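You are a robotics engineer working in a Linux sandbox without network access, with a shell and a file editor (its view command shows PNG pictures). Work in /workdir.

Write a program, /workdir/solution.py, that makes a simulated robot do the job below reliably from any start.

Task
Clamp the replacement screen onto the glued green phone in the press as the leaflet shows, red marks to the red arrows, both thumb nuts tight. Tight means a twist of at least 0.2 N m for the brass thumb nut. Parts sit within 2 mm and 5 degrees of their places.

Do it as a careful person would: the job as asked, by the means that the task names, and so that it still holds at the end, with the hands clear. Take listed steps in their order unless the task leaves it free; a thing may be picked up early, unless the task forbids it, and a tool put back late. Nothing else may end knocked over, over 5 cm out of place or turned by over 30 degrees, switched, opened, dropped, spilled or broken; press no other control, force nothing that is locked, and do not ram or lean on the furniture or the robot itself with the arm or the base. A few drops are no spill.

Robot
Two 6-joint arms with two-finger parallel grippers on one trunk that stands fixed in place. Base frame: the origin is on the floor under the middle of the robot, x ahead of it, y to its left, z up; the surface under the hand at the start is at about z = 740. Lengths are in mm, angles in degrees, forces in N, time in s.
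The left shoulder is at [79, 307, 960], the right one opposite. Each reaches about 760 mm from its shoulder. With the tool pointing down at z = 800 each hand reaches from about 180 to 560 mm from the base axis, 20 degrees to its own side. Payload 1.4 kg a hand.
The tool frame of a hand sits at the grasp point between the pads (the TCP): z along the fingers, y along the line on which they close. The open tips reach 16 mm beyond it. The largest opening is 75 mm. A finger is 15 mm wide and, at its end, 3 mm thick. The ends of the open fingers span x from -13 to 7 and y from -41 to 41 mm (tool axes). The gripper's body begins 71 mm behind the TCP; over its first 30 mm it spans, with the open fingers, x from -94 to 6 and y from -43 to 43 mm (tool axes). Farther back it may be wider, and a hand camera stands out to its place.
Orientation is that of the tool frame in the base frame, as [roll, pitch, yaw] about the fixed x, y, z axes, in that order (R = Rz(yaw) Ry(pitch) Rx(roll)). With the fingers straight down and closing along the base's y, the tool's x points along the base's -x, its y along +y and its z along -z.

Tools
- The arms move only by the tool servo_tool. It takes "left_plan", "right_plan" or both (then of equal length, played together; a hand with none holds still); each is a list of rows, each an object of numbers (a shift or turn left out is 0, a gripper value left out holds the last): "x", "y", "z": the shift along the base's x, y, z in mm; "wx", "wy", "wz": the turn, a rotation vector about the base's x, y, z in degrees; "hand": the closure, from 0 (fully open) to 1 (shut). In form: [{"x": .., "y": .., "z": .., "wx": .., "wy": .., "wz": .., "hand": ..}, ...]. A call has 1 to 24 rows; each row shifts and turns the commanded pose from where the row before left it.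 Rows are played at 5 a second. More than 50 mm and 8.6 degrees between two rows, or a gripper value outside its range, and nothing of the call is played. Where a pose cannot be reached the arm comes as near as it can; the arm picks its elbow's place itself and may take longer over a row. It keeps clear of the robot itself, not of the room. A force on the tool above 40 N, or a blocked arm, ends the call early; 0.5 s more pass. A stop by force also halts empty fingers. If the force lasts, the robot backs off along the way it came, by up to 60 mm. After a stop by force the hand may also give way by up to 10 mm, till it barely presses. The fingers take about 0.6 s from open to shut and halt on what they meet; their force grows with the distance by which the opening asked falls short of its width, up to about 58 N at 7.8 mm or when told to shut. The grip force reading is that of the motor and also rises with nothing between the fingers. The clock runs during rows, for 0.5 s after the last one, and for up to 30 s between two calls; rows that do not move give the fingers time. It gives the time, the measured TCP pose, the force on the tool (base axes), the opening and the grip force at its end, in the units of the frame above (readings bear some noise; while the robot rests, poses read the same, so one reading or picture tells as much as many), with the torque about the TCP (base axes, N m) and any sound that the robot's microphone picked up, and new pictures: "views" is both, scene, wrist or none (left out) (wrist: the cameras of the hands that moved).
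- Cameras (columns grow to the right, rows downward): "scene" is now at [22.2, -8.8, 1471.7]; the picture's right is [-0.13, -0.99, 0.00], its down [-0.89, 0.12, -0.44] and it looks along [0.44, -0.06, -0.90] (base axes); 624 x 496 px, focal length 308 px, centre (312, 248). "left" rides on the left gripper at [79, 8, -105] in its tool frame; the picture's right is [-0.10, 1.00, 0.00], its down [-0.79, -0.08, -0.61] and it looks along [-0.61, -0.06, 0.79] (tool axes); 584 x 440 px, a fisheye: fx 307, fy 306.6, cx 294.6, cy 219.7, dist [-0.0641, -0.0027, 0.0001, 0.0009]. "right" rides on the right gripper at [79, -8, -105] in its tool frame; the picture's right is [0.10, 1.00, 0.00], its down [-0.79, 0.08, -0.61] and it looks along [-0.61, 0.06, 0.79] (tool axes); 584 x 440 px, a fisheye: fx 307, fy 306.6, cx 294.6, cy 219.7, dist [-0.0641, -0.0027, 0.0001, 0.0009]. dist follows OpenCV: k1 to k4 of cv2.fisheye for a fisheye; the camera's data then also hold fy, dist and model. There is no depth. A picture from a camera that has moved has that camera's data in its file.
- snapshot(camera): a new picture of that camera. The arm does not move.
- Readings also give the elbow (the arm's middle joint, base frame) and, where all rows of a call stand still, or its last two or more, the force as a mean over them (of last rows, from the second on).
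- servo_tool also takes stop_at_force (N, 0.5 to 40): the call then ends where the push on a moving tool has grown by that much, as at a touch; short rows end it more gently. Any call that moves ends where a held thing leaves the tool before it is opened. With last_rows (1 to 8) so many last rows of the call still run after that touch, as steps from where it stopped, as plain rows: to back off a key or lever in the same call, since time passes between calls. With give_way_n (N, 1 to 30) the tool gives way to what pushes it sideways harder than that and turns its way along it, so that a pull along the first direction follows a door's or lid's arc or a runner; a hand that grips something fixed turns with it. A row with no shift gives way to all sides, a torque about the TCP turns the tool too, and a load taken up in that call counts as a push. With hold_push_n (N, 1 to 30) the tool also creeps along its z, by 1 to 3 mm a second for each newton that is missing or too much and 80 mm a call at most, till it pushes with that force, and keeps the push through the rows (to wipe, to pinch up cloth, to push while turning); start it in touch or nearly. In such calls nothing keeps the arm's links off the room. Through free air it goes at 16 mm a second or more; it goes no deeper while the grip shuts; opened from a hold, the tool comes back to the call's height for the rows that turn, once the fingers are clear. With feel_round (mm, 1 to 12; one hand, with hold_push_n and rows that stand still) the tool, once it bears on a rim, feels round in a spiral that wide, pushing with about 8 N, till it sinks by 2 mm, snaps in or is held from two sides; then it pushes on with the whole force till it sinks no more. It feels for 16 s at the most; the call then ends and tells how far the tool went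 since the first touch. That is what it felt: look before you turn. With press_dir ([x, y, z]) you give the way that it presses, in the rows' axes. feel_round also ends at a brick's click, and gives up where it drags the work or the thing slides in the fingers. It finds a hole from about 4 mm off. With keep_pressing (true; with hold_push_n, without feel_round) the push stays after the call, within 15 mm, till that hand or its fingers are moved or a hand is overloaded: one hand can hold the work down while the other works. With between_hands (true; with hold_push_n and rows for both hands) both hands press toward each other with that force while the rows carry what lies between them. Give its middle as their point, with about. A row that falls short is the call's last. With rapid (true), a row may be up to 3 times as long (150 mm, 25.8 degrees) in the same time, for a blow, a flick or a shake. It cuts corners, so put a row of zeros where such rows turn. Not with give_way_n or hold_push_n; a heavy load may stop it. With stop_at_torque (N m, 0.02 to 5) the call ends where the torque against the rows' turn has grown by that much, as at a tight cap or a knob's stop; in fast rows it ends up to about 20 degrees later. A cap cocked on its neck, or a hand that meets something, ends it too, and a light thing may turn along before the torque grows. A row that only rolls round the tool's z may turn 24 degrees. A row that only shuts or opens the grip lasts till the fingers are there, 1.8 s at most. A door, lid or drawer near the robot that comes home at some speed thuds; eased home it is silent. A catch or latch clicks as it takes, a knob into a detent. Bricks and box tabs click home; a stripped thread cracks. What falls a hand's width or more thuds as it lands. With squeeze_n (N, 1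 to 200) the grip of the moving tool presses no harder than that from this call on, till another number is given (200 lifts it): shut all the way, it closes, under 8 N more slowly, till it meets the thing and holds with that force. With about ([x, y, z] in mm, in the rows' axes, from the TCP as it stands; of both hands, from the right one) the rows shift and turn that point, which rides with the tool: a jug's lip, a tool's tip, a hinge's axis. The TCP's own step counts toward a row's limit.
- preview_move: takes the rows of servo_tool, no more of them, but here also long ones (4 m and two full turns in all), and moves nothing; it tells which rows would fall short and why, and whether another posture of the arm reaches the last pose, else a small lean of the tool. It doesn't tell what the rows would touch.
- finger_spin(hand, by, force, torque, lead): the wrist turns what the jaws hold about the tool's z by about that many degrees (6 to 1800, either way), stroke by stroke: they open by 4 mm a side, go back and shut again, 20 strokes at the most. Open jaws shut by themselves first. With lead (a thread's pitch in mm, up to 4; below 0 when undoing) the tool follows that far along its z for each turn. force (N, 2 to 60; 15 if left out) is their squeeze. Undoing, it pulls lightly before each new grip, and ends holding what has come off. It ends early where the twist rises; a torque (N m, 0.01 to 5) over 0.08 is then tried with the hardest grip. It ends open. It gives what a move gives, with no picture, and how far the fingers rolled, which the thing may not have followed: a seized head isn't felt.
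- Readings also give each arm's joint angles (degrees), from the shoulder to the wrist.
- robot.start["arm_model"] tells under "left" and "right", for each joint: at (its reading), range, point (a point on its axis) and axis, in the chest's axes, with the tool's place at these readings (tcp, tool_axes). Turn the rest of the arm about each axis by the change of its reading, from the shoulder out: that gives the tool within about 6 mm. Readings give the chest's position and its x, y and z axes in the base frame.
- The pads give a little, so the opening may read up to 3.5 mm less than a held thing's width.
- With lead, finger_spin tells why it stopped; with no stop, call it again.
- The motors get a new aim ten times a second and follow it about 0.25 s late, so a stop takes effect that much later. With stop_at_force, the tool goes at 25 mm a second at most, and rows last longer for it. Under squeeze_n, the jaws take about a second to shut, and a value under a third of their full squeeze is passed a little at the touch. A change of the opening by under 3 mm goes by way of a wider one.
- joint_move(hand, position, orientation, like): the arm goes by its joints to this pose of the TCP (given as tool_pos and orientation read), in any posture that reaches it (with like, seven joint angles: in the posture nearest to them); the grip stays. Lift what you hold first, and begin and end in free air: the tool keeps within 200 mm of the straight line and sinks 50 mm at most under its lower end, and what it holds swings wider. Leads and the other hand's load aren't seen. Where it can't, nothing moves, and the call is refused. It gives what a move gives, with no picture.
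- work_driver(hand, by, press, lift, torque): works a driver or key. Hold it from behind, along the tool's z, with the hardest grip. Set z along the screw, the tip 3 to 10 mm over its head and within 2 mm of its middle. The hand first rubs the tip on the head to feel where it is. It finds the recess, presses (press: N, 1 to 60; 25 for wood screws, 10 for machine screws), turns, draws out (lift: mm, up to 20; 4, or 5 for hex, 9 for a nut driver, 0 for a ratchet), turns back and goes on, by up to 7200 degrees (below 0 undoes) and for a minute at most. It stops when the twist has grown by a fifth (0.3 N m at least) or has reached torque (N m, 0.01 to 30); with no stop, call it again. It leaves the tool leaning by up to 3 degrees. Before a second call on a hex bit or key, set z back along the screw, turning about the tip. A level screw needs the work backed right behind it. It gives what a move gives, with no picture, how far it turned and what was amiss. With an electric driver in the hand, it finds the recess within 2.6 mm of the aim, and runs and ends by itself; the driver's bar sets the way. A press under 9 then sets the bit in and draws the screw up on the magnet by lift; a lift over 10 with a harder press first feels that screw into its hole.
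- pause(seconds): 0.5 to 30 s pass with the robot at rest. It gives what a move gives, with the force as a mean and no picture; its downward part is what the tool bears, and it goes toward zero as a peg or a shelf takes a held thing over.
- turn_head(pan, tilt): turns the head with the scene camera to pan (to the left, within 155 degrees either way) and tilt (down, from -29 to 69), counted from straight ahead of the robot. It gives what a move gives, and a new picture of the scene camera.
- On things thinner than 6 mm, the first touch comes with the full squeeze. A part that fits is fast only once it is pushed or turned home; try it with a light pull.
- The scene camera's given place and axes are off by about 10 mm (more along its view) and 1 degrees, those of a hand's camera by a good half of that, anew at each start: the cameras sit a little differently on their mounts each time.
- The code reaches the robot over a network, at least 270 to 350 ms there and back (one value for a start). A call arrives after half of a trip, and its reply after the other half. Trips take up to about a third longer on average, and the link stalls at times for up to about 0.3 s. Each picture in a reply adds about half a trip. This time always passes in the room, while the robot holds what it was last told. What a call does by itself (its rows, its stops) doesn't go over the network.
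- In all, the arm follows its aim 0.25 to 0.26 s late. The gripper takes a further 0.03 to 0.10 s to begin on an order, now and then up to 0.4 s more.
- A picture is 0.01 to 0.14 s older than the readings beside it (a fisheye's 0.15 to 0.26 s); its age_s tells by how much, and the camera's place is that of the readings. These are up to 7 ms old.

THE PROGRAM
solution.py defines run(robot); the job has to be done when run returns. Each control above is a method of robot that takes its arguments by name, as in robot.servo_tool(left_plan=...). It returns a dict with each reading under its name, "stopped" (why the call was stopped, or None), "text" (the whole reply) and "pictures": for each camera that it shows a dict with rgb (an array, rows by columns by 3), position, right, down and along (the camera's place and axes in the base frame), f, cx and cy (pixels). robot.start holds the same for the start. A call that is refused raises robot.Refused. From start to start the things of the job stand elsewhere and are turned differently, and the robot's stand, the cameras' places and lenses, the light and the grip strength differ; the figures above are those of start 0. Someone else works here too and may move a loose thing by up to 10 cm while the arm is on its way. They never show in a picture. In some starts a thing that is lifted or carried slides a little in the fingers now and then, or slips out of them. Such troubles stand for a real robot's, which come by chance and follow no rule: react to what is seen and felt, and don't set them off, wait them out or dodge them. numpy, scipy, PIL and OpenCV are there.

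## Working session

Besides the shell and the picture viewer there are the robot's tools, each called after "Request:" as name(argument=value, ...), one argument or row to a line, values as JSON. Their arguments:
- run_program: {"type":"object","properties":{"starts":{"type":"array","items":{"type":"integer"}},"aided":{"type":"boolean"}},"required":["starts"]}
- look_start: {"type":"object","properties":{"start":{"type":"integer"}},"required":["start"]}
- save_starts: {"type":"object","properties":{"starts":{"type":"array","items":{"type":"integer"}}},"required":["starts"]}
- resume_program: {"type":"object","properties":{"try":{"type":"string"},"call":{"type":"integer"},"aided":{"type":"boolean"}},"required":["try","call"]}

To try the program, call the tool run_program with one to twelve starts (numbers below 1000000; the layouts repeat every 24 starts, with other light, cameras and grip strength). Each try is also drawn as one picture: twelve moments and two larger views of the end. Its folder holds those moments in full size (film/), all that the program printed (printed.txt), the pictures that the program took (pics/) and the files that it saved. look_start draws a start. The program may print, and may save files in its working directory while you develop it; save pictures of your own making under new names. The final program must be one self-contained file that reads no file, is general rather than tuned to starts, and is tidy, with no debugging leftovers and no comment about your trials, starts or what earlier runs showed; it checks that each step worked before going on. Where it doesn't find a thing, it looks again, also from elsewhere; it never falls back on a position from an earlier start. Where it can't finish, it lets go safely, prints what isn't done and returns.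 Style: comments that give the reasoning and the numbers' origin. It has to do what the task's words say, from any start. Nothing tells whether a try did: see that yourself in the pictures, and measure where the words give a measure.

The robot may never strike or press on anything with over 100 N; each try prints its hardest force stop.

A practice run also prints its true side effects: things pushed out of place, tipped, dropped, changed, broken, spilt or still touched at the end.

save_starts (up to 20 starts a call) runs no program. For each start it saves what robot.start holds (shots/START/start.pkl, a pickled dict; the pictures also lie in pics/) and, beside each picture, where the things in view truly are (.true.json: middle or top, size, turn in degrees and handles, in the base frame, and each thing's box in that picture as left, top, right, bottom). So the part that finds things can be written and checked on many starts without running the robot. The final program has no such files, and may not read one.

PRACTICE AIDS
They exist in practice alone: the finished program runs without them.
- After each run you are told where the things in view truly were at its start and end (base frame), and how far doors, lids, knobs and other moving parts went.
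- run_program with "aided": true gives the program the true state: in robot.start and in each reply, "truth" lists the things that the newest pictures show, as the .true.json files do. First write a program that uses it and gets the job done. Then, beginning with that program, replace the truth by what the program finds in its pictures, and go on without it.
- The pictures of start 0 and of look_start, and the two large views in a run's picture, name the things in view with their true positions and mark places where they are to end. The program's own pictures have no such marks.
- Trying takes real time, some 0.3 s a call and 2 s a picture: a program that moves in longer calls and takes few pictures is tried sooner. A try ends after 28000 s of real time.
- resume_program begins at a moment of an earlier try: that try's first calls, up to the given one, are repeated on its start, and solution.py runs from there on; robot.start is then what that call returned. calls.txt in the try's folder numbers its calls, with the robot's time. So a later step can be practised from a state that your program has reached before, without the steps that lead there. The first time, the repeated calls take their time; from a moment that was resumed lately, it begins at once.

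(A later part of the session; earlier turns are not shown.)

Request:
run_program(
  starts=[155,156,157,158,159,160,161,162,163,164,165,178],
)

```text
start 155: the program ran to its end; ended at 977 s after 428 calls; force stops 0; side effects: none; picture: runs/076_start155/film.png
truly, at the start (base frame, mm): glued green phone middle [373.0, 252.0, 757.0], turned -93.0 degrees; replacement screen middle [469.0, 247.0, 754.0], turned -93.0 degrees; yellow rubber pad middle [441.0, -392.0, 756.0], turned -86.0 degrees; blue pressure plate middle [529.0, -386.0, 757.0], turned -86.0 degrees; brass thumb nut middle [359.0, -115.0, 747.0], turned -97.0 degrees; brass thumb nut middle [711.0, -318.0, 747.0], turned -79.0 degrees; black press board middle [445.0, -392.0, 747.0], turned -86.0 degrees; grey screen board middle [419.0, 250.0, 746.0], turned -93.0 degrees; screen press base middle [515.0, -70.0, 765.0], turned -90.0 degrees
truly, at the end (base frame, mm): glued green phone middle [498.0, -58.0, 758.0], turned -87.0 degrees; replacement screen middle [498.0, -58.0, 760.0], turned -87.0 degrees; yellow rubber pad middle [498.0, -58.0, 764.0], turned -88.0 degrees; blue pressure plate middle [498.0, -58.0, 771.0], turned -87.0 degrees; brass thumb nut middle [501.0, -136.0, 783.0], turned -134.0 degrees; brass thumb nut middle [494.0, 20.0, 783.0], turned -80.0 degrees; black press board middle [445.0, -392.0, 747.0], turned -86.0 degrees; grey screen board middle [419.0, 250.0, 746.0], turned -93.0 degrees
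Looking again, since the nut is not where it was expected.
The screen is clamped onto the phone and both nuts are tight.

start 156: the program ran to its end; ended at 1006 s after 437 calls; force stops 0; side effects: none; picture: runs/076_start156/film.png
truly, at the start (base frame, mm): glued green phone middle [513.0, 319.0, 757.0], turned -125.0 degrees; replacement screen middle [591.0, 263.0, 754.0], turned -125.0 degrees; yellow rubber pad middle [450.0, -256.0, 756.0], turned -89.0 degrees; blue pressure plate middle [538.0, -254.0, 757.0], turned -89.0 degrees; brass thumb nut middle [651.0, -134.0, 747.0], turned 48.0 degrees; brass thumb nut middle [391.0, -109.0, 747.0], turned -13.0 degrees; black press board middle [454.0, -256.0, 747.0], turned -89.0 degrees; screen press base middle [515.0, 30.0, 765.0], turned -90.0 degrees; grey screen board middle [550.0, 292.0, 746.0], turned -125.0 degrees
truly, at the end (base frame, mm): glued green phone middle [501.0, 18.0, 758.0], turned -91.0 degrees; replacement screen middle [501.0, 17.0, 760.0], turned -91.0 degrees; yellow rubber pad middle [500.0, 17.0, 764.0], turned -91.0 degrees; blue pressure plate middle [501.0, 18.0, 771.0], turned -91.0 degrees; brass thumb nut middle [502.0, 96.0, 783.0], turned 31.0 degrees; brass thumb nut middle [499.0, -60.0, 783.0], turned -66.0 degrees; black press board middle [454.0, -256.0, 747.0], turned -89.0 degrees; grey screen board middle [550.0, 292.0, 746.0], turned -125.0 degrees
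The screen is clamped onto the phone and both nuts are tight.

start 157: the program ran to its end; ended at 970 s after 461 calls; force stops 0; side effects: none; picture: runs/076_start157/film.png
truly, at the start (base frame, mm): glued green phone middle [476.0, 348.0, 757.0], turned -80.0 degrees; replacement screen middle [570.0, 364.0, 754.0], turned -80.0 degrees; yellow rubber pad middle [445.0, -248.0, 756.0], turned -81.0 degrees; blue pressure plate middle [531.0, -234.0, 757.0], turned -81.0 degrees; brass thumb nut middle [544.0, -58.0, 747.0], turned -108.0 degrees; brass thumb nut middle [342.0, -53.0, 747.0], turned 155.0 degrees; grey screen board middle [521.0, 355.0, 746.0], turned -80.0 degrees; black press board middle [448.0, -247.0, 747.0], turned -81.0 degrees
truly, at the end (base frame, mm): glued green phone middle [501.0, 64.0, 758.0], turned -91.0 degrees; replacement screen middle [500.0, 65.0, 760.0], turned -91.0 degrees; yellow rubber pad middle [499.0, 64.0, 764.0], turned -91.0 degrees; blue pressure plate middle [500.0, 64.0, 771.0], turned -91.0 degrees; brass thumb nut middle [502.0, 142.0, 783.0], turned -135.0 degrees; brass thumb nut middle [499.0, -14.0, 783.0], turned 98.0 degrees; grey screen board middle [521.0, 355.0, 746.0], turned -80.0 degrees; black press board middle [448.0, -247.0, 747.0], turned -81.0 degrees
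The screen is clamped onto the phone and both nuts are tight.

start 158: the program ran to its end; ended at 941 s after 434 calls; force stops 0; side effects: none; picture: runs/076_start158/film.png
truly, at the start (base frame, mm): glued green phone middle [444.0, 286.0, 757.0], turned -110.0 degrees; replacement screen middle [534.0, 252.0, 754.0], turned -110.0 degrees; yellow rubber pad middle [525.0, -329.0, 756.0], turned -99.0 degrees; blue pressure plate middle [612.0, -343.0, 757.0], turned -99.0 degrees; brass thumb nut middle [347.0, -83.0, 747.0], turned 46.0 degrees; brass thumb nut middle [340.0, -234.0, 747.0], turned 178.0 degrees; screen press base middle [515.0, -20.0, 765.0], turned -90.0 degrees; grey screen board middle [487.0, 270.0, 746.0], turned -110.0 degrees; black press board middle [529.0, -329.0, 747.0], turned -99.0 degrees
truly, at the end (base frame, mm): glued green phone middle [500.0, -19.0, 758.0], turned -88.0 degrees; replacement screen middle [500.0, -19.0, 760.0], turned -88.0 degrees; yellow rubber pad middle [500.0, -19.0, 764.0], turned -89.0 degrees; blue pressure plate middle [500.0, -19.0, 771.0], turned -88.0 degrees; brass thumb nut middle [502.0, -97.0, 783.0], turned -7.0 degrees; brass thumb nut middle [498.0, 59.0, 783.0], turned 161.0 degrees; black press board middle [512.0, -339.0, 747.0], turned -100.0 degrees; grey screen board middle [487.0, 270.0, 746.0], turned -110.0 degrees
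The screen is clamped onto the phone and both nuts are tight.

start 159: the program ran to its end; ended at 1139 s after 521 calls; force stops 0; side effects: none; picture: runs/076_start159/film.png
truly, at the start (base frame, mm): glued green phone middle [416.0, 218.0, 757.0], turned -106.0 degrees; replacement screen middle [509.0, 193.0, 754.0], turned -106.0 degrees; yellow rubber pad middle [548.0, -384.0, 756.0], turned -91.0 degrees; blue pressure plate middle [636.0, -385.0, 757.0], turned -91.0 degrees; brass thumb nut middle [358.0, -401.0, 747.0], turned 26.0 degrees; brass thumb nut middle [506.0, -236.0, 747.0], turned 19.0 degrees; grey screen board middle [461.0, 206.0, 746.0], turned -106.0 degrees; screen press base middle [515.0, -70.0, 765.0], turned -90.0 degrees; black press board middle [552.0, -384.0, 747.0], turned -91.0 degrees
truly, at the end (base frame, mm): glued green phone middle [503.0, -52.0, 758.0], turned -89.0 degrees; replacement screen middle [503.0, -52.0, 760.0], turned -89.0 degrees; yellow rubber pad middle [503.0, -53.0, 764.0], turned -89.0 degrees; blue pressure plate middle [503.0, -52.0, 771.0], turned -88.0 degrees; brass thumb nut middle [500.0, 26.0, 783.0], turned 45.0 degrees; brass thumb nut middle [504.0, -130.0, 783.0], turned -13.0 degrees; black press board middle [538.0, -386.0, 747.0], turned -90.0 degrees; grey screen board middle [461.0, 206.0, 746.0], turned -106.0 degrees
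The screen is clamped onto the phone and both nuts are tight.

start 160: the program ran to its end; ended at 968 s after 433 calls; force stops 0; side effects: none; picture: runs/076_start160/film.png
truly, at the start (base frame, mm): glued green phone middle [492.0, 300.0, 757.0], turned -102.0 degrees; replacement screen middle [586.0, 280.0, 754.0], turned -102.0 degrees; yellow rubber pad middle [479.0, -279.0, 756.0], turned -94.0 degrees; blue pressure plate middle [567.0, -285.0, 757.0], turned -94.0 degrees; brass thumb nut middle [609.0, -111.0, 747.0], turned 39.0 degrees; brass thumb nut middle [370.0, -231.0, 753.0], turned -138.0 degrees; black press board middle [483.0, -279.0, 747.0], turned -94.0 degrees; screen press base middle [515.0, -20.0, 765.0], turned -90.0 degrees; grey screen board middle [537.0, 290.0, 746.0], turned -102.0 degrees; press leaflet middle [766.0, -63.0, 873.0], turned -90.0 degrees
truly, at the end (base frame, mm): glued green phone middle [498.0, -7.0, 758.0], turned -88.0 degrees; replacement screen middle [499.0, -7.0, 760.0], turned -88.0 degrees; yellow rubber pad middle [498.0, -8.0, 764.0], turned -88.0 degrees; blue pressure plate middle [498.0, -8.0, 771.0], turned -89.0 degrees; brass thumb nut middle [496.0, 71.0, 783.0], turned 20.0 degrees; brass thumb nut middle [500.0, -85.0, 783.0], turned -175.0 degrees; black press board middle [483.0, -279.0, 747.0], turned -94.0 degrees; grey screen board middle [510.0, 295.0, 746.0], turned -102.0 degrees
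The screen is clamped onto the phone and both nuts are tight.

start 161: the program ran to its end; ended at 1027 s after 452 calls; force stops 0; side effects: none; picture: runs/076_start161/film.png
truly, at the start (base frame, mm): glued green phone middle [486.0, 142.0, 757.0], turned -72.0 degrees; replacement screen middle [577.0, 172.0, 754.0], turned -72.0 degrees; yellow rubber pad middle [449.0, -444.0, 756.0], turned -95.0 degrees; blue pressure plate middle [537.0, -452.0, 757.0], turned -95.0 degrees; brass thumb nut middle [613.0, -158.0, 747.0], turned 8.0 degrees; brass thumb nut middle [342.0, -368.0, 753.0], turned -157.0 degrees; screen press base middle [515.0, -120.0, 765.0], turned -90.0 degrees; black press board middle [453.0, -445.0, 747.0], turned -95.0 degrees; grey screen board middle [529.0, 157.0, 746.0], turned -72.0 degrees
truly, at the end (base frame, mm): glued green phone middle [494.0, -109.0, 758.0], turned -90.0 degrees; replacement screen middle [495.0, -109.0, 760.0], turned -90.0 degrees; yellow rubber pad middle [494.0, -109.0, 764.0], turned -91.0 degrees; blue pressure plate middle [494.0, -110.0, 771.0], turned -90.0 degrees; brass thumb nut middle [495.0, -31.0, 783.0], turned -14.0 degrees; brass thumb nut middle [494.0, -187.0, 783.0], turned -169.0 degrees; black press board middle [453.0, -445.0, 747.0], turned -95.0 degrees; grey screen board middle [530.0, 157.0, 746.0], turned -72.0 degrees
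Looking again, since the nut is not where it was expected.
The screen is clamped onto the phone and both nuts are tight.

start 162: the program ran to its end; ended at 1035 s after 474 calls; force stops 0; side effects: none; picture: runs/076_start162/film.png
truly, at the start (base frame, mm): glued green phone middle [478.0, 251.0, 757.0], turned -58.0 degrees; replacement screen middle [559.0, 303.0, 754.0], turned -58.0 degrees; yellow rubber pad middle [526.0, -327.0, 756.0], turned -113.0 degrees; blue pressure plate middle [607.0, -362.0, 757.0], turned -113.0 degrees; brass thumb nut middle [424.0, -95.0, 747.0], turned 79.0 degrees; brass thumb nut middle [459.0, -404.0, 753.0], turned 148.0 degrees; screen press base middle [515.0, -20.0, 765.0], turned -90.0 degrees; grey screen board middle [516.0, 276.0, 746.0], turned -58.0 degrees; black press board middle [530.0, -329.0, 747.0], turned -113.0 degrees
truly, at the end (base frame, mm): glued green phone middle [492.0, -10.0, 758.0], turned -88.0 degrees; replacement screen middle [492.0, -10.0, 760.0], turned -88.0 degrees; yellow rubber pad middle [493.0, -10.0, 764.0], turned -89.0 degrees; blue pressure plate middle [493.0, -10.0, 771.0], turned -89.0 degrees; brass thumb nut middle [495.0, -88.0, 783.0], turned 23.0 degrees; brass thumb nut middle [490.0, 68.0, 783.0], turned 168.0 degrees; black press board middle [504.0, -325.0, 747.0], turned -113.0 degrees; grey screen board middle [516.0, 276.0, 746.0], turned -58.0 degrees
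Looking again, since the black board is not where it was expected.
The screen is clamped onto the phone and both nuts are tight.

start 163: the program ran to its end; ended at 1024 s after 437 calls; force stops 0; side effects: none; picture: runs/076_start163/film.png
truly, at the start (base frame, mm): glued green phone middle [407.0, 257.0, 757.0], turned -69.0 degrees; replacement screen middle [497.0, 291.0, 754.0], turned -69.0 degrees; yellow rubber pad middle [447.0, -283.0, 756.0], turned -87.0 degrees; blue pressure plate middle [535.0, -279.0, 757.0], turned -87.0 degrees; brass thumb nut middle [441.0, -123.0, 747.0], turned 120.0 degrees; brass thumb nut middle [565.0, -103.0, 747.0], turned 38.0 degrees; grey screen board middle [450.0, 274.0, 746.0], turned -69.0 degrees; black press board middle [451.0, -283.0, 747.0], turned -87.0 degrees
truly, at the end (base frame, mm): glued green phone middle [500.0, 22.0, 758.0], turned -91.0 degrees; replacement screen middle [501.0, 21.0, 760.0], turned -91.0 degrees; yellow rubber pad middle [500.0, 22.0, 764.0], turned -91.0 degrees; blue pressure plate middle [500.0, 21.0, 771.0], turned -91.0 degrees; brass thumb nut middle [498.0, -57.0, 783.0], turned 76.0 degrees; brass thumb nut middle [502.0, 99.0, 783.0], turned 12.0 degrees; black press board middle [451.0, -283.0, 747.0], turned -87.0 degrees; grey screen board middle [450.0, 274.0, 746.0], turned -69.0 degrees
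The screen is clamped onto the phone and both nuts are tight.

start 164: the program ran to its end; ended at 1246 s after 580 calls; force stops 0; side effects: none; picture: runs/076_start164/film.png
truly, at the start (base frame, mm): glued green phone middle [414.0, 343.0, 757.0], turned -71.0 degrees; replacement screen middle [505.0, 375.0, 754.0], turned -71.0 degrees; yellow rubber pad middle [501.0, -292.0, 756.0], turned -90.0 degrees; blue pressure plate middle [589.0, -292.0, 757.0], turned -90.0 degrees; brass thumb nut middle [388.0, -66.0, 747.0], turned -107.0 degrees; brass thumb nut middle [618.0, -118.0, 747.0], turned 145.0 degrees; grey screen board middle [458.0, 358.0, 746.0], turned -71.0 degrees; screen press base middle [515.0, 30.0, 765.0], turned -90.0 degrees; black press board middle [505.0, -292.0, 747.0], turned -90.0 degrees
truly, at the end (base frame, mm): glued green phone middle [494.0, 29.0, 758.0], turned -89.0 degrees; replacement screen middle [494.0, 29.0, 760.0], turned -89.0 degrees; yellow rubber pad middle [494.0, 28.0, 764.0], turned -89.0 degrees; blue pressure plate middle [494.0, 28.0, 771.0], turned -90.0 degrees; brass thumb nut middle [495.0, -50.0, 783.0], turned -163.0 degrees; brass thumb nut middle [493.0, 106.0, 783.0], turned 133.0 degrees; grey screen board middle [458.0, 358.0, 746.0], turned -71.0 degrees; black press board middle [504.0, -291.0, 747.0], turned -90.0 degrees
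Looking again, since a move ended early (stopped in row 10 (right hand): the held thing left the tool; the commanded pose is now the measured one).
Looking again, since a move ended early (stopped in row 16 (right hand): the held thing left the tool; the commanded pose is now the measured one).
Looking again, since a move ended early (stopped in row 12 (right hand): the held thing left the tool; the commanded pose is now the measured one).
The screen is clamped onto the phone and both nuts are tight.

start 165: the program ran to its end; ended at 1320 s after 581 calls; force stops 0; side effects: none; picture: runs/076_start165/film.png
truly, at the start (base frame, mm): glued green phone middle [424.0, 230.0, 757.0], turned -77.0 degrees; replacement screen middle [518.0, 251.0, 754.0], turned -77.0 degrees; yellow rubber pad middle [473.0, -413.0, 756.0], turned -90.0 degrees; blue pressure plate middle [561.0, -414.0, 757.0], turned -90.0 degrees; brass thumb nut middle [424.0, -309.0, 753.0], turned -21.0 degrees; brass thumb nut middle [584.0, -259.0, 747.0], turned -77.0 degrees; screen press base middle [515.0, -70.0, 765.0], turned -90.0 degrees; grey screen board middle [469.0, 240.0, 746.0], turned -77.0 degrees; black press board middle [477.0, -413.0, 747.0], turned -90.0 degrees
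truly, at the end (base frame, mm): glued green phone middle [504.0, -57.0, 758.0], turned -87.0 degrees; replacement screen middle [504.0, -57.0, 760.0], turned -87.0 degrees; yellow rubber pad middle [504.0, -57.0, 764.0], turned -88.0 degrees; blue pressure plate middle [504.0, -57.0, 771.0], turned -88.0 degrees; brass thumb nut middle [507.0, -135.0, 783.0], turned -44.0 degrees; brass thumb nut middle [500.0, 21.0, 783.0], turned -18.0 degrees; black press board middle [477.0, -413.0, 747.0], turned -90.0 degrees; grey screen board middle [469.0, 240.0, 746.0], turned -77.0 degrees
Looking again, since a move ended early (stopped in row 13 (right hand): the held thing left the tool; the commanded pose is now the measured one).
Looking again, since the nut is not where it was expected.
Looking again, since a move ended early (stopped in row 11 (right hand): the held thing left the tool; the commanded pose is now the measured one).
Looking again, since a move ended early (stopped in row 21 (right hand): the held thing left the tool; the commanded pose is now the measured one).
Looking again, since a nut had to be turned over.
The screen is clamped onto the phone and both nuts are tight.

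start 178: the program ran to its end; ended at 1000 s after 442 calls; force stops 0; side effects: none; picture: runs/076_start178/film.png
truly, at the start (base frame, mm): glued green phone middle [435.0, 142.0, 757.0], turned -86.0 degrees; replacement screen middle [531.0, 149.0, 754.0], turned -86.0 degrees; yellow rubber pad middle [429.0, -425.0, 756.0], turned -90.0 degrees; blue pressure plate middle [517.0, -424.0, 757.0], turned -90.0 degrees; brass thumb nut middle [266.0, -356.0, 747.0], turned 10.0 degrees; brass thumb nut middle [755.0, -368.0, 747.0], turned 40.0 degrees; screen press base middle [465.0, -120.0, 765.0], turned -90.0 degrees; grey screen board middle [481.0, 145.0, 746.0], turned -86.0 degrees; black press board middle [433.0, -425.0, 747.0], turned -90.0 degrees
truly, at the end (base frame, mm): glued green phone middle [455.0, -110.0, 758.0], turned -89.0 degrees; replacement screen middle [455.0, -110.0, 760.0], turned -89.0 degrees; yellow rubber pad middle [455.0, -111.0, 764.0], turned -89.0 degrees; blue pressure plate middle [454.0, -111.0, 771.0], turned -89.0 degrees; brass thumb nut middle [456.0, -189.0, 783.0], turned 6.0 degrees; brass thumb nut middle [453.0, -33.0, 783.0], turned 41.0 degrees; black press board middle [433.0, -425.0, 747.0], turned -90.0 degrees; grey screen board middle [481.0, 145.0, 746.0], turned -86.0 degrees; screen press base middle [455.0, -111.0, 765.0], turned -89.0 degrees
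The screen is clamped onto the phone and both nuts are tight.
```

```bash
cd /workdir && ls runs/076_start165/film && python - <<'E'
from PIL import Image
import glob
im=Image.open('runs/076_start165/film.png'); print(im.size)
for f in sorted(glob.glob('runs/076_start165/film/*')): print(f, Image.open(f).size)
E
```

```text
00_0s.png
01_48s.png
02_102s.png
03_148s.png
04_238s.png
05_356s.png
06_511s.png
07_658s.png
08_809s.png
09_949s.png
10_1173s.png
11_1320s.png
(1280, 1000)
runs/076_start165/film/00_0s.png (640, 400)
runs/076_start165/film/01_48s.png (640, 400)
runs/076_start165/film/02_102s.png (640, 400)
runs/076_start165/film/03_148s.png (640, 400)
runs/076_start165/film/04_238s.png (640, 400)
runs/076_start165/film/05_356s.png (640, 400)
runs/076_start165/film/06_511s.png (640, 400)
runs/076_start165/film/07_658s.png (640, 400)
runs/076_start165/film/08_809s.png (640, 400)
runs/076_start165/film/09_949s.png (640, 400)
runs/076_start165/film/10_1173s.png (640, 400)
runs/076_start165/film/11_1320s.png (640, 400)
```

View /workdir/runs/076_start165/film.png

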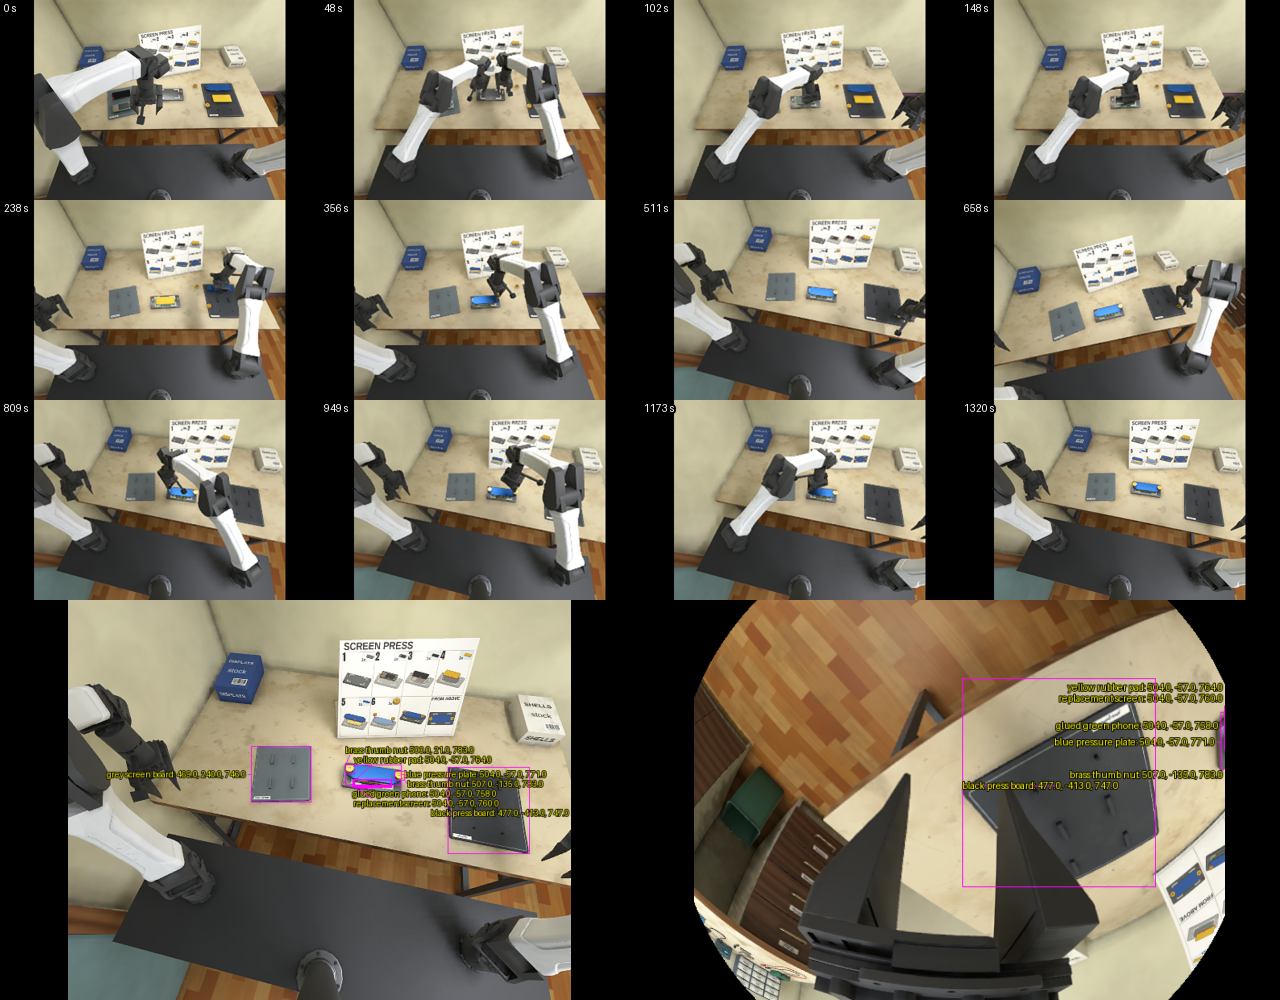

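Request:
run_program(
  starts=[166,167,168,169,170,171,172,173,174,175,176,177],
)

```text
start 166: the program ran to its end; ended at 1250 s after 558 calls; force stops 0; side effects: none; picture: runs/077_start166/film.png
truly, at the start (base frame, mm): glued green phone middle [508.0, 224.0, 757.0], turned -54.0 degrees; replacement screen middle [586.0, 280.0, 754.0], turned -54.0 degrees; yellow rubber pad middle [481.0, -397.0, 756.0], turned -76.0 degrees; blue pressure plate middle [566.0, -375.0, 757.0], turned -76.0 degrees; brass thumb nut middle [351.0, -155.0, 747.0], turned 156.0 degrees; brass thumb nut middle [380.0, -214.0, 747.0], turned 150.0 degrees; black press board middle [485.0, -396.0, 747.0], turned -76.0 degrees; grey screen board middle [546.0, 251.0, 746.0], turned -54.0 degrees
truly, at the end (base frame, mm): glued green phone middle [498.0, -54.0, 758.0], turned -91.0 degrees; replacement screen middle [498.0, -54.0, 760.0], turned -91.0 degrees; yellow rubber pad middle [498.0, -54.0, 764.0], turned -92.0 degrees; blue pressure plate middle [498.0, -55.0, 771.0], turned -91.0 degrees; brass thumb nut middle [499.0, 23.0, 783.0], turned 67.0 degrees; brass thumb nut middle [496.0, -133.0, 783.0], turned 107.0 degrees; black press board middle [484.0, -396.0, 747.0], turned -76.0 degrees; grey screen board middle [524.0, 254.0, 746.0], turned -54.0 degrees
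Looking again, since a move ended early (stopped in row 11 (right hand): the held thing left the tool; the commanded pose is now the measured one).
Looking again, since a move ended early (stopped in row 12 (right hand): the held thing left the tool; the commanded pose is now the measured one).
The screen is clamped onto the phone and both nuts are tight.

start 167: the program ran to its end; ended at 1301 s after 557 calls; force stops 0; side effects: none; picture: runs/077_start167/film.png
truly, at the start (base frame, mm): glued green phone middle [482.0, 300.0, 757.0], turned -77.0 degrees; replacement screen middle [575.0, 322.0, 754.0], turned -77.0 degrees; yellow rubber pad middle [534.0, -311.0, 756.0], turned -97.0 degrees; blue pressure plate middle [622.0, -322.0, 757.0], turned -97.0 degrees; brass thumb nut middle [376.0, 46.0, 747.0], turned 161.0 degrees; brass thumb nut middle [401.0, -122.0, 747.0], turned 78.0 degrees; screen press base middle [565.0, 30.0, 765.0], turned -90.0 degrees; grey screen board middle [527.0, 311.0, 746.0], turned -77.0 degrees; black press board middle [538.0, -312.0, 747.0], turned -97.0 degrees
truly, at the end (base frame, mm): glued green phone middle [548.0, 26.0, 758.0], turned -91.0 degrees; replacement screen middle [547.0, 26.0, 761.0], turned -90.0 degrees; yellow rubber pad middle [550.0, 26.0, 765.0], turned -91.0 degrees; blue pressure plate middle [549.0, 25.0, 772.0], turned -91.0 degrees; brass thumb nut middle [550.0, 104.0, 784.0], turned -134.0 degrees; brass thumb nut middle [547.0, -52.0, 784.0], turned 39.0 degrees; black press board middle [518.0, -311.0, 747.0], turned -97.0 degrees; grey screen board middle [527.0, 311.0, 746.0], turned -77.0 degrees
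Looking again, since a move ended early (stopped in row 7 (right hand): the held thing left the tool; the commanded pose is now the measured one).
Looking again, since a move ended early (stopped in row 9 (right hand): the held thing left the tool; the commanded pose is now the measured one).
Looking again, since a move ended early (stopped in row 8 (right hand): the held thing left the tool; the commanded pose is now the measured one).
Looking again, since a move ended early (stopped in row 12 (right hand): the held thing left the tool; the commanded pose is now the measured one).
The screen is clamped onto the phone and both nuts are tight.

start 168: the program ran to its end; ended at 1519 s after 646 calls; force stops 0; side effects: none; picture: runs/077_start168/film.png
truly, at the start (base frame, mm): glued green phone middle [439.0, 298.0, 757.0], turned -120.0 degrees; replacement screen middle [522.0, 250.0, 754.0], turned -120.0 degrees; yellow rubber pad middle [415.0, -297.0, 756.0], turned -68.0 degrees; blue pressure plate middle [496.0, -263.0, 757.0], turned -68.0 degrees; brass thumb nut middle [411.0, -393.0, 753.0], turned 101.0 degrees; brass thumb nut middle [365.0, -57.0, 747.0], turned -20.0 degrees; black press board middle [418.0, -295.0, 747.0], turned -68.0 degrees; grey screen board middle [479.0, 275.0, 746.0], turned -120.0 degrees; screen press base middle [465.0, -20.0, 765.0], turned -90.0 degrees
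truly, at the end (base frame, mm): glued green phone middle [449.0, -9.0, 758.0], turned -90.0 degrees; replacement screen middle [449.0, -9.0, 760.0], turned -90.0 degrees; yellow rubber pad middle [449.0, -9.0, 764.0], turned -89.0 degrees; blue pressure plate middle [450.0, -10.0, 771.0], turned -90.0 degrees; brass thumb nut middle [448.0, 68.0, 783.0], turned 101.0 degrees; brass thumb nut middle [450.0, -88.0, 783.0], turned -127.0 degrees; black press board middle [406.0, -295.0, 747.0], turned -70.0 degrees; grey screen board middle [479.0, 275.0, 746.0], turned -120.0 degrees
Looking again, since a move ended early (stopped in row 13 (right hand): the held thing left the tool; the commanded pose is now the measured one).
Looking again, since a move ended early (stopped in row 12 (right hand): the held thing left the tool; the commanded pose is now the measured one).
Looking again, since a nut had to be turned over.
Looking again, since a move ended early (stopped in row 16 (right hand): the held thing left the tool; the commanded pose is now the measured one).
Looking again, since a nut had to be turned over.
The screen is clamped onto the phone and both nuts are tight.

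start 169: the program ran to its end; ended at 1081 s after 530 calls; force stops 0; side effects: none; picture: runs/077_start169/film.png
truly, at the start (base frame, mm): glued green phone middle [486.0, 288.0, 757.0], turned -70.0 degrees; replacement screen middle [576.0, 322.0, 754.0], turned -70.0 degrees; yellow rubber pad middle [572.0, -336.0, 756.0], turned -100.0 degrees; blue pressure plate middle [659.0, -350.0, 757.0], turned -100.0 degrees; brass thumb nut middle [399.0, -197.0, 747.0], turned -81.0 degrees; brass thumb nut middle [382.0, -411.0, 747.0], turned 89.0 degrees; screen press base middle [565.0, -20.0, 765.0], turned -90.0 degrees; grey screen board middle [529.0, 304.0, 746.0], turned -70.0 degrees; black press board middle [576.0, -336.0, 747.0], turned -100.0 degrees
truly, at the end (base frame, mm): glued green phone middle [548.0, -18.0, 758.0], turned -90.0 degrees; replacement screen middle [548.0, -18.0, 760.0], turned -90.0 degrees; yellow rubber pad middle [548.0, -18.0, 764.0], turned -90.0 degrees; blue pressure plate middle [548.0, -19.0, 771.0], turned -90.0 degrees; brass thumb nut middle [548.0, 60.0, 783.0], turned -99.0 degrees; brass thumb nut middle [548.0, -96.0, 783.0], turned 77.0 degrees; grey screen board middle [529.0, 304.0, 746.0], turned -70.0 degrees; black press board middle [561.0, -337.0, 747.0], turned -99.0 degrees
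The screen is clamped onto the phone and both nuts are tight.

start 170: the program ran to its end; ended at 1685 s after 707 calls; force stops 0; side effects: none; picture: runs/077_start170/film.png
truly, at the start (base frame, mm): glued green phone middle [450.0, 147.0, 757.0], turned -79.0 degrees; replacement screen middle [544.0, 165.0, 754.0], turned -79.0 degrees; yellow rubber pad middle [399.0, -442.0, 756.0], turned -101.0 degrees; blue pressure plate middle [485.0, -459.0, 757.0], turned -101.0 degrees; brass thumb nut middle [369.0, -33.0, 747.0], turned 141.0 degrees; brass thumb nut middle [585.0, -456.0, 747.0], turned -159.0 degrees; black press board middle [403.0, -443.0, 747.0], turned -101.0 degrees; grey screen board middle [495.0, 155.0, 746.0], turned -79.0 degrees
truly, at the end (base frame, mm): glued green phone middle [403.0, -75.0, 758.0], turned -88.0 degrees; replacement screen middle [403.0, -75.0, 760.0], turned -88.0 degrees; yellow rubber pad middle [403.0, -75.0, 764.0], turned -88.0 degrees; blue pressure plate middle [402.0, -76.0, 771.0], turned -88.0 degrees; brass thumb nut middle [405.0, -153.0, 789.0], turned 39.0 degrees; brass thumb nut middle [444.0, -325.0, 750.0], turned -174.0 degrees; black press board middle [408.0, -436.0, 747.0], turned -103.0 degrees; grey screen board middle [495.0, 155.0, 746.0], turned -79.0 degrees
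Looking again, since a move ended early (stopped in row 15 (right hand): the held thing left the tool; the commanded pose is now the measured one).
Looking again, since a move ended early (stopped in row 21 (right hand): the held thing left the tool; the commanded pose is now the measured one).
Looking again, since the pad is not where it was expected.
Looking again, since a nut had to be turned over.
Looking again, since the fingers have missed a nut.
Looking again, since a nut had to be turned over.
Looking again, since a move ended early (stopped in row 20 (right hand): the held thing left the tool; the commanded pose is now the measured one).
Looking again, since the nut is not where it was expected.
Looking again, since the nut is not where it was expected.
Looking again, since the nut is not where it was expected.
Looking again, since the nut is not where it was expected.
Looking again, since the nut is not where it was expected.
Looking again, since the nut is not where it was expected.
Looking again, since the nut is not where it was expected.
Looking again, since the nut is not where it was expected.
Looking again, since the nut is not where it was expected.
Looking again, since the nut is not where it was expected.
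Looking again, since the nut is not where it was expected.
Looking again, since the nut is not where it was expected.
Looking again, since the nut is not where it was expected.
Looking again, since the nut is not where it was expected.
Looking again, since what lies at [770. 523.] is out of reach.
Looking again, since the nut is not where it was expected.
Looking again, since the nut is not where it was expected.
Looking again, since the nut is not where it was expected.
Not done: the left stud has no nut; the nuts are not tight.

start 171: the program ran to its end; ended at 1016 s after 478 calls; force stops 0; side effects: none; picture: runs/077_start171/film.png
truly, at the start (base frame, mm): glued green phone middle [517.0, 293.0, 757.0], turned -72.0 degrees; replacement screen middle [608.0, 323.0, 754.0], turned -72.0 degrees; yellow rubber pad middle [504.0, -297.0, 756.0], turned -78.0 degrees; blue pressure plate middle [590.0, -278.0, 757.0], turned -78.0 degrees; brass thumb nut middle [327.0, 9.0, 747.0], turned 137.0 degrees; brass thumb nut middle [655.0, -24.0, 747.0], turned -43.0 degrees; black press board middle [508.0, -296.0, 747.0], turned -78.0 degrees; grey screen board middle [561.0, 308.0, 746.0], turned -72.0 degrees
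truly, at the end (base frame, mm): glued green phone middle [501.0, 25.0, 758.0], turned -91.0 degrees; replacement screen middle [501.0, 26.0, 760.0], turned -91.0 degrees; yellow rubber pad middle [502.0, 26.0, 764.0], turned -91.0 degrees; blue pressure plate middle [501.0, 25.0, 771.0], turned -91.0 degrees; brass thumb nut middle [500.0, -53.0, 783.0], turned 71.0 degrees; brass thumb nut middle [502.0, 103.0, 783.0], turned -77.0 degrees; black press board middle [488.0, -300.0, 747.0], turned -78.0 degrees; grey screen board middle [544.0, 310.0, 746.0], turned -71.0 degrees
The screen is clamped onto the phone and both nuts are tight.

start 172: the program ran to its end; ended at 1167 s after 535 calls; force stops 0; side effects: none; picture: runs/077_start172/film.png
truly, at the start (base frame, mm): glued green phone middle [446.0, 310.0, 757.0], turned -75.0 degrees; replacement screen middle [539.0, 335.0, 754.0], turned -75.0 degrees; yellow rubber pad middle [489.0, -268.0, 756.0], turned -82.0 degrees; blue pressure plate middle [577.0, -255.0, 757.0], turned -82.0 degrees; brass thumb nut middle [387.0, -101.0, 747.0], turned -45.0 degrees; brass thumb nut middle [445.0, 79.0, 747.0], turned -19.0 degrees; black press board middle [493.0, -267.0, 747.0], turned -82.0 degrees; screen press base middle [565.0, 30.0, 765.0], turned -90.0 degrees; grey screen board middle [490.0, 322.0, 746.0], turned -75.0 degrees
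truly, at the end (base frame, mm): glued green phone middle [545.0, 29.0, 758.0], turned -90.0 degrees; replacement screen middle [545.0, 28.0, 760.0], turned -89.0 degrees; yellow rubber pad middle [545.0, 28.0, 764.0], turned -90.0 degrees; blue pressure plate middle [546.0, 29.0, 771.0], turned -89.0 degrees; brass thumb nut middle [546.0, -50.0, 783.0], turned -93.0 degrees; brass thumb nut middle [545.0, 106.0, 783.0], turned -63.0 degrees; grey screen board middle [490.0, 322.0, 746.0], turned -75.0 degrees; black press board middle [494.0, -266.0, 747.0], turned -82.0 degrees
Looking again, since a move ended early (stopped in row 18 (left hand): the held thing left the tool; the commanded pose is now the measured one).
The screen is clamped onto the phone and both nuts are tight.

start 173: the program ran to its end; ended at 1024 s after 485 calls; force stops 0; side effects: none; picture: runs/077_start173/film.png
truly, at the start (base frame, mm): glued green phone middle [493.0, 303.0, 757.0], turned -121.0 degrees; replacement screen middle [575.0, 253.0, 754.0], turned -121.0 degrees; yellow rubber pad middle [536.0, -227.0, 756.0], turned -84.0 degrees; blue pressure plate middle [624.0, -219.0, 757.0], turned -84.0 degrees; brass thumb nut middle [364.0, -331.0, 747.0], turned -52.0 degrees; brass thumb nut middle [367.0, -156.0, 747.0], turned 17.0 degrees; screen press base middle [515.0, 30.0, 765.0], turned -90.0 degrees; black press board middle [540.0, -227.0, 747.0], turned -84.0 degrees; grey screen board middle [533.0, 279.0, 746.0], turned -121.0 degrees
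truly, at the end (base frame, mm): glued green phone middle [492.0, 24.0, 758.0], turned -89.0 degrees; replacement screen middle [493.0, 24.0, 760.0], turned -89.0 degrees; yellow rubber pad middle [493.0, 24.0, 764.0], turned -89.0 degrees; blue pressure plate middle [493.0, 24.0, 771.0], turned -89.0 degrees; brass thumb nut middle [492.0, 102.0, 783.0], turned -30.0 degrees; brass thumb nut middle [494.0, -54.0, 783.0], turned -31.0 degrees; grey screen board middle [533.0, 279.0, 746.0], turned -121.0 degrees; black press board middle [526.0, -233.0, 747.0], turned -84.0 degrees
Looking again, since the nut is not where it was expected.
The screen is clamped onto the phone and both nuts are tight.

start 174: the program ran to its end; ended at 1192 s after 538 calls; force stops 0; side effects: none; picture: runs/077_start174/film.png
truly, at the start (base frame, mm): glued green phone middle [376.0, 351.0, 757.0], turned -86.0 degrees; replacement screen middle [472.0, 357.0, 754.0], turned -86.0 degrees; yellow rubber pad middle [549.0, -232.0, 756.0], turned -87.0 degrees; blue pressure plate middle [636.0, -227.0, 757.0], turned -87.0 degrees; brass thumb nut middle [616.0, 117.0, 747.0], turned -88.0 degrees; brass thumb nut middle [399.0, 80.0, 747.0], turned 22.0 degrees; grey screen board middle [422.0, 354.0, 746.0], turned -86.0 degrees; screen press base middle [515.0, 80.0, 765.0], turned -90.0 degrees; black press board middle [553.0, -232.0, 747.0], turned -87.0 degrees
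truly, at the end (base frame, mm): glued green phone middle [497.0, 70.0, 758.0], turned -90.0 degrees; replacement screen middle [497.0, 70.0, 760.0], turned -89.0 degrees; yellow rubber pad middle [497.0, 70.0, 764.0], turned -90.0 degrees; blue pressure plate middle [496.0, 70.0, 771.0], turned -89.0 degrees; brass thumb nut middle [496.0, 149.0, 783.0], turned -146.0 degrees; brass thumb nut middle [498.0, -7.0, 783.0], turned -130.0 degrees; grey screen board middle [422.0, 354.0, 746.0], turned -86.0 degrees; black press board middle [536.0, -232.0, 747.0], turned -86.0 degrees
Looking again, since the fingers shut to 46 mm, not on the plate.
Looking again, since the nut is not where it was expected.
The screen is clamped onto the phone and both nuts are tight.

start 175: the program ran to its end; ended at 1054 s after 490 calls; force stops 0; side effects: none; picture: runs/077_start175/film.png
truly, at the start (base frame, mm): glued green phone middle [398.0, 274.0, 757.0], turned -83.0 degrees; replacement screen middle [493.0, 285.0, 754.0], turned -83.0 degrees; yellow rubber pad middle [377.0, -193.0, 756.0], turned -89.0 degrees; blue pressure plate middle [465.0, -192.0, 757.0], turned -89.0 degrees; brass thumb nut middle [319.0, 104.0, 747.0], turned -78.0 degrees; brass thumb nut middle [545.0, -358.0, 747.0], turned 98.0 degrees; grey screen board middle [443.0, 279.0, 746.0], turned -83.0 degrees; screen press base middle [465.0, 30.0, 765.0], turned -90.0 degrees; black press board middle [381.0, -193.0, 747.0], turned -89.0 degrees
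truly, at the end (base frame, mm): glued green phone middle [448.0, 36.0, 758.0], turned -90.0 degrees; replacement screen middle [448.0, 37.0, 760.0], turned -90.0 degrees; yellow rubber pad middle [448.0, 36.0, 764.0], turned -90.0 degrees; blue pressure plate middle [449.0, 35.0, 771.0], turned -90.0 degrees; brass thumb nut middle [447.0, -42.0, 783.0], turned -152.0 degrees; brass thumb nut middle [449.0, 114.0, 783.0], turned 105.0 degrees; grey screen board middle [443.0, 279.0, 746.0], turned -83.0 degrees; black press board middle [381.0, -193.0, 747.0], turned -89.0 degrees
Looking again, since a move ended early (stopped in row 19 (right hand): the held thing left the tool; the commanded pose is now the measured one).
Looking again, since a move ended early (stopped in row 7 (right hand): the held thing left the tool; the commanded pose is now the measured one).
The screen is clamped onto the phone and both nuts are tight.

start 176: the program ran to its end; ended at 1027 s after 465 calls; force stops 0; side effects: none; picture: runs/077_start176/film.png
truly, at the start (base frame, mm): glued green phone middle [461.0, 229.0, 757.0], turned -125.0 degrees; replacement screen middle [539.0, 173.0, 754.0], turned -125.0 degrees; yellow rubber pad middle [450.0, -442.0, 756.0], turned -82.0 degrees; blue pressure plate middle [538.0, -430.0, 757.0], turned -82.0 degrees; brass thumb nut middle [335.0, -89.0, 747.0], turned -75.0 degrees; brass thumb nut middle [632.0, -384.0, 747.0], turned -91.0 degrees; grey screen board middle [498.0, 202.0, 746.0], turned -125.0 degrees; screen press base middle [515.0, -120.0, 765.0], turned -90.0 degrees; black press board middle [454.0, -441.0, 747.0], turned -82.0 degrees
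truly, at the end (base frame, mm): glued green phone middle [506.0, -102.0, 758.0], turned -86.0 degrees; replacement screen middle [506.0, -102.0, 760.0], turned -87.0 degrees; yellow rubber pad middle [505.0, -102.0, 764.0], turned -87.0 degrees; blue pressure plate middle [506.0, -102.0, 771.0], turned -86.0 degrees; brass thumb nut middle [510.0, -180.0, 783.0], turned -134.0 degrees; brass thumb nut middle [500.0, -24.0, 783.0], turned -78.0 degrees; black press board middle [454.0, -441.0, 747.0], turned -82.0 degrees; grey screen board middle [498.0, 202.0, 746.0], turned -125.0 degrees
The screen is clamped onto the phone and both nuts are tight.

start 177: the program ran to its end; ended at 1257 s after 654 calls; force stops 0; side effects: none; picture: runs/077_start177/film.png
truly, at the start (base frame, mm): glued green phone middle [501.0, 179.0, 757.0], turned -68.0 degrees; replacement screen middle [590.0, 214.0, 754.0], turned -68.0 degrees; yellow rubber pad middle [569.0, -376.0, 756.0], turned -97.0 degrees; blue pressure plate middle [657.0, -386.0, 757.0], turned -97.0 degrees; brass thumb nut middle [459.0, -157.0, 747.0], turned 43.0 degrees; brass thumb nut middle [529.0, -463.0, 753.0], turned -40.0 degrees; grey screen board middle [544.0, 196.0, 746.0], turned -68.0 degrees
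truly, at the end (base frame, mm): glued green phone middle [598.0, -109.0, 758.0], turned -91.0 degrees; replacement screen middle [599.0, -110.0, 760.0], turned -90.0 degrees; yellow rubber pad middle [599.0, -110.0, 764.0], turned -91.0 degrees; blue pressure plate middle [598.0, -110.0, 771.0], turned -91.0 degrees; brass thumb nut middle [597.0, -188.0, 783.0], turned 4.0 degrees; brass thumb nut middle [599.0, -32.0, 783.0], turned -22.0 degrees; black press board middle [562.0, -374.0, 747.0], turned -96.0 degrees; grey screen board middle [544.0, 196.0, 746.0], turned -68.0 degrees
The screen is clamped onto the phone and both nuts are tight.
```

```bash
cd /workdir && ls runs/077_start170/pics/*.png | xargs -n1 basename | tail -75 | tr '\n' ' '; echo; cat dev/a74.py; grep -n "def nut_spots" -A32 src/30_vision.py; ls runs/077_start167/pics/*.png | xargs -n1 basename | head -70 | tr '\n' ' '
```

```text
600_right.png 603_scene.png 605_left.png 606_right.png 608_left.png 613_left.png 615_scene.png 617_left.png 618_right.png 620_right.png 622_right.png 624_scene.png 626_left.png 627_right.png 629_left.png 634_left.png 636_scene.png 638_left.png 639_right.png 641_right.png 643_right.png 645_right.png 648_scene.png 650_left.png 651_right.png 653_left.png 658_left.png 660_scene.png 662_left.png 663_right.png 665_right.png 667_right.png 669_scene.png 671_left.png 672_right.png 674_right.png 676_right.png 678_scene.png 680_left.png 681_right.png 683_right.png 685_right.png 687_right.png 690_scene.png 692_left.png 693_right.png 695_left.png 700_left.png 702_scene.png 704_left.png 705_right.png 707_right.png 709_right.png 711_right.png 714_scene.png 716_left.png 717_right.png 719_left.png 724_left.png 726_scene.png 728_left.png 729_right.png 731_right.png 733_right.png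 735_right.png 738_scene.png 740_left.png 741_right.png 743_left.png 748_left.png 750_scene.png 752_left.png 753_right.png 755_right.png 757_right.png 
# a74.py run:n ... : draws the logged fits
import sys;sys.path.insert(0,'/workdir/dev')
from a73 import *
ALL={v.name:v for v in list(globals().values()) if isinstance(v,Shape)}
ims=[]
for a in sys.argv[1:]:
    r,ns=a.split(':');C=list(cases(r))
    for n in map(int,ns.split(',')):
        c=[(e,f) for e,f in C if e['n']==n]
        im=draw(pic(c[0][1]),[(ALL[e['shape']],e['seen']) for e,f in c],1);cv2.putText(im,f'{r} {n}',(5,20),0,.6,(0,0,255),2);ims.append(im[:330])
tile(ims,3,'t')
156:    def nut_spots(self, plane, reach, covers=()):
157-        """Scores and poses of nut-sized discs that are yellower or brighter than all around them."""
158-        cell = 1.5
159-        image, visible = self.from_above(plane, *reach, cell, covers)
160-        red, green, blue = cv2.split(cv2.GaussianBlur(image, (0, 0), 2 / cell))
161-        looks = np.dstack([np.maximum(green - blue, 0) * 200 / (red + 30), np.minimum(red, green) * .6])
162-
163-        def shifted(by):
164-            return np.roll(looks, np.round(by / cell).astype(int), (0, 1))
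165-
166-        steps = [np.maximum(shifted(8 * way) - shifted(21 * way), 0).sum(2) for way in circle(0, 0, 1)]
167-        hole = np.min([shifted(7 * way)[..., 1] for way in circle(0, 0, 1, 6)], 0) - looks[..., 1]
168-        # The leaflet shows nuts too, but in front of those lies paper, which is paler than the table.
169-        hue, light = np.median(looks[visible], 0)
170-        paper = cv2.blur(((looks[..., 0] < .6 * hue) & (looks[..., 1] > light)).astype('f4'), (40, 60), anchor=(34, 30))
171-        scores = (np.sort(steps, 0)[:3].mean(0) + np.clip(hole, -15, 15)) * (visible & (red >= blue) & (paper < .25))
172-        peaks = np.argwhere((scores == cv2.dilate(scores, np.ones((25, 25)))) & (scores > 20))
173-        return [(scores[tuple(peak)], plane @ shift(*(peak[::-1] * cell - reach))) for peak in peaks]
000_left.png 000_right.png 000_scene.png 002_scene.png 003_left.png 005_right.png 008_left.png 009_right.png 013_left.png 015_right.png 043_left.png 044_right.png 051_left.png 053_left.png 061_left.png 064_left.png 066_left.png 068_left.png 071_left.png 073_left.png 075_left.png 078_left.png 080_left.png 082_left.png 084_left.png 087_left.png 089_left.png 091_left.png 094_left.png 096_left.png 098_left.png 101_left.png 107_left.png 109_left.png 118_left.png 120_left.png 123_left.png 125_left.png 127_left.png 129_left.png 131_left.png 134_left.png 141_right.png 143_right.png 150_right.png 153_right.png 155_right.png 157_right.png 159_right.png 161_right.png 163_right.png 166_right.png 168_right.png 170_right.png 172_right.png 178_right.png 196_right.png 198_right.png 214_right.png 216_right.png 218_right.png 220_right.png 222_right.png 224_right.png 226_right.png 229_right.png 231_right.png 233_right.png 238_right.png 240_right.png xargs: basename: terminated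 by signal 13
```

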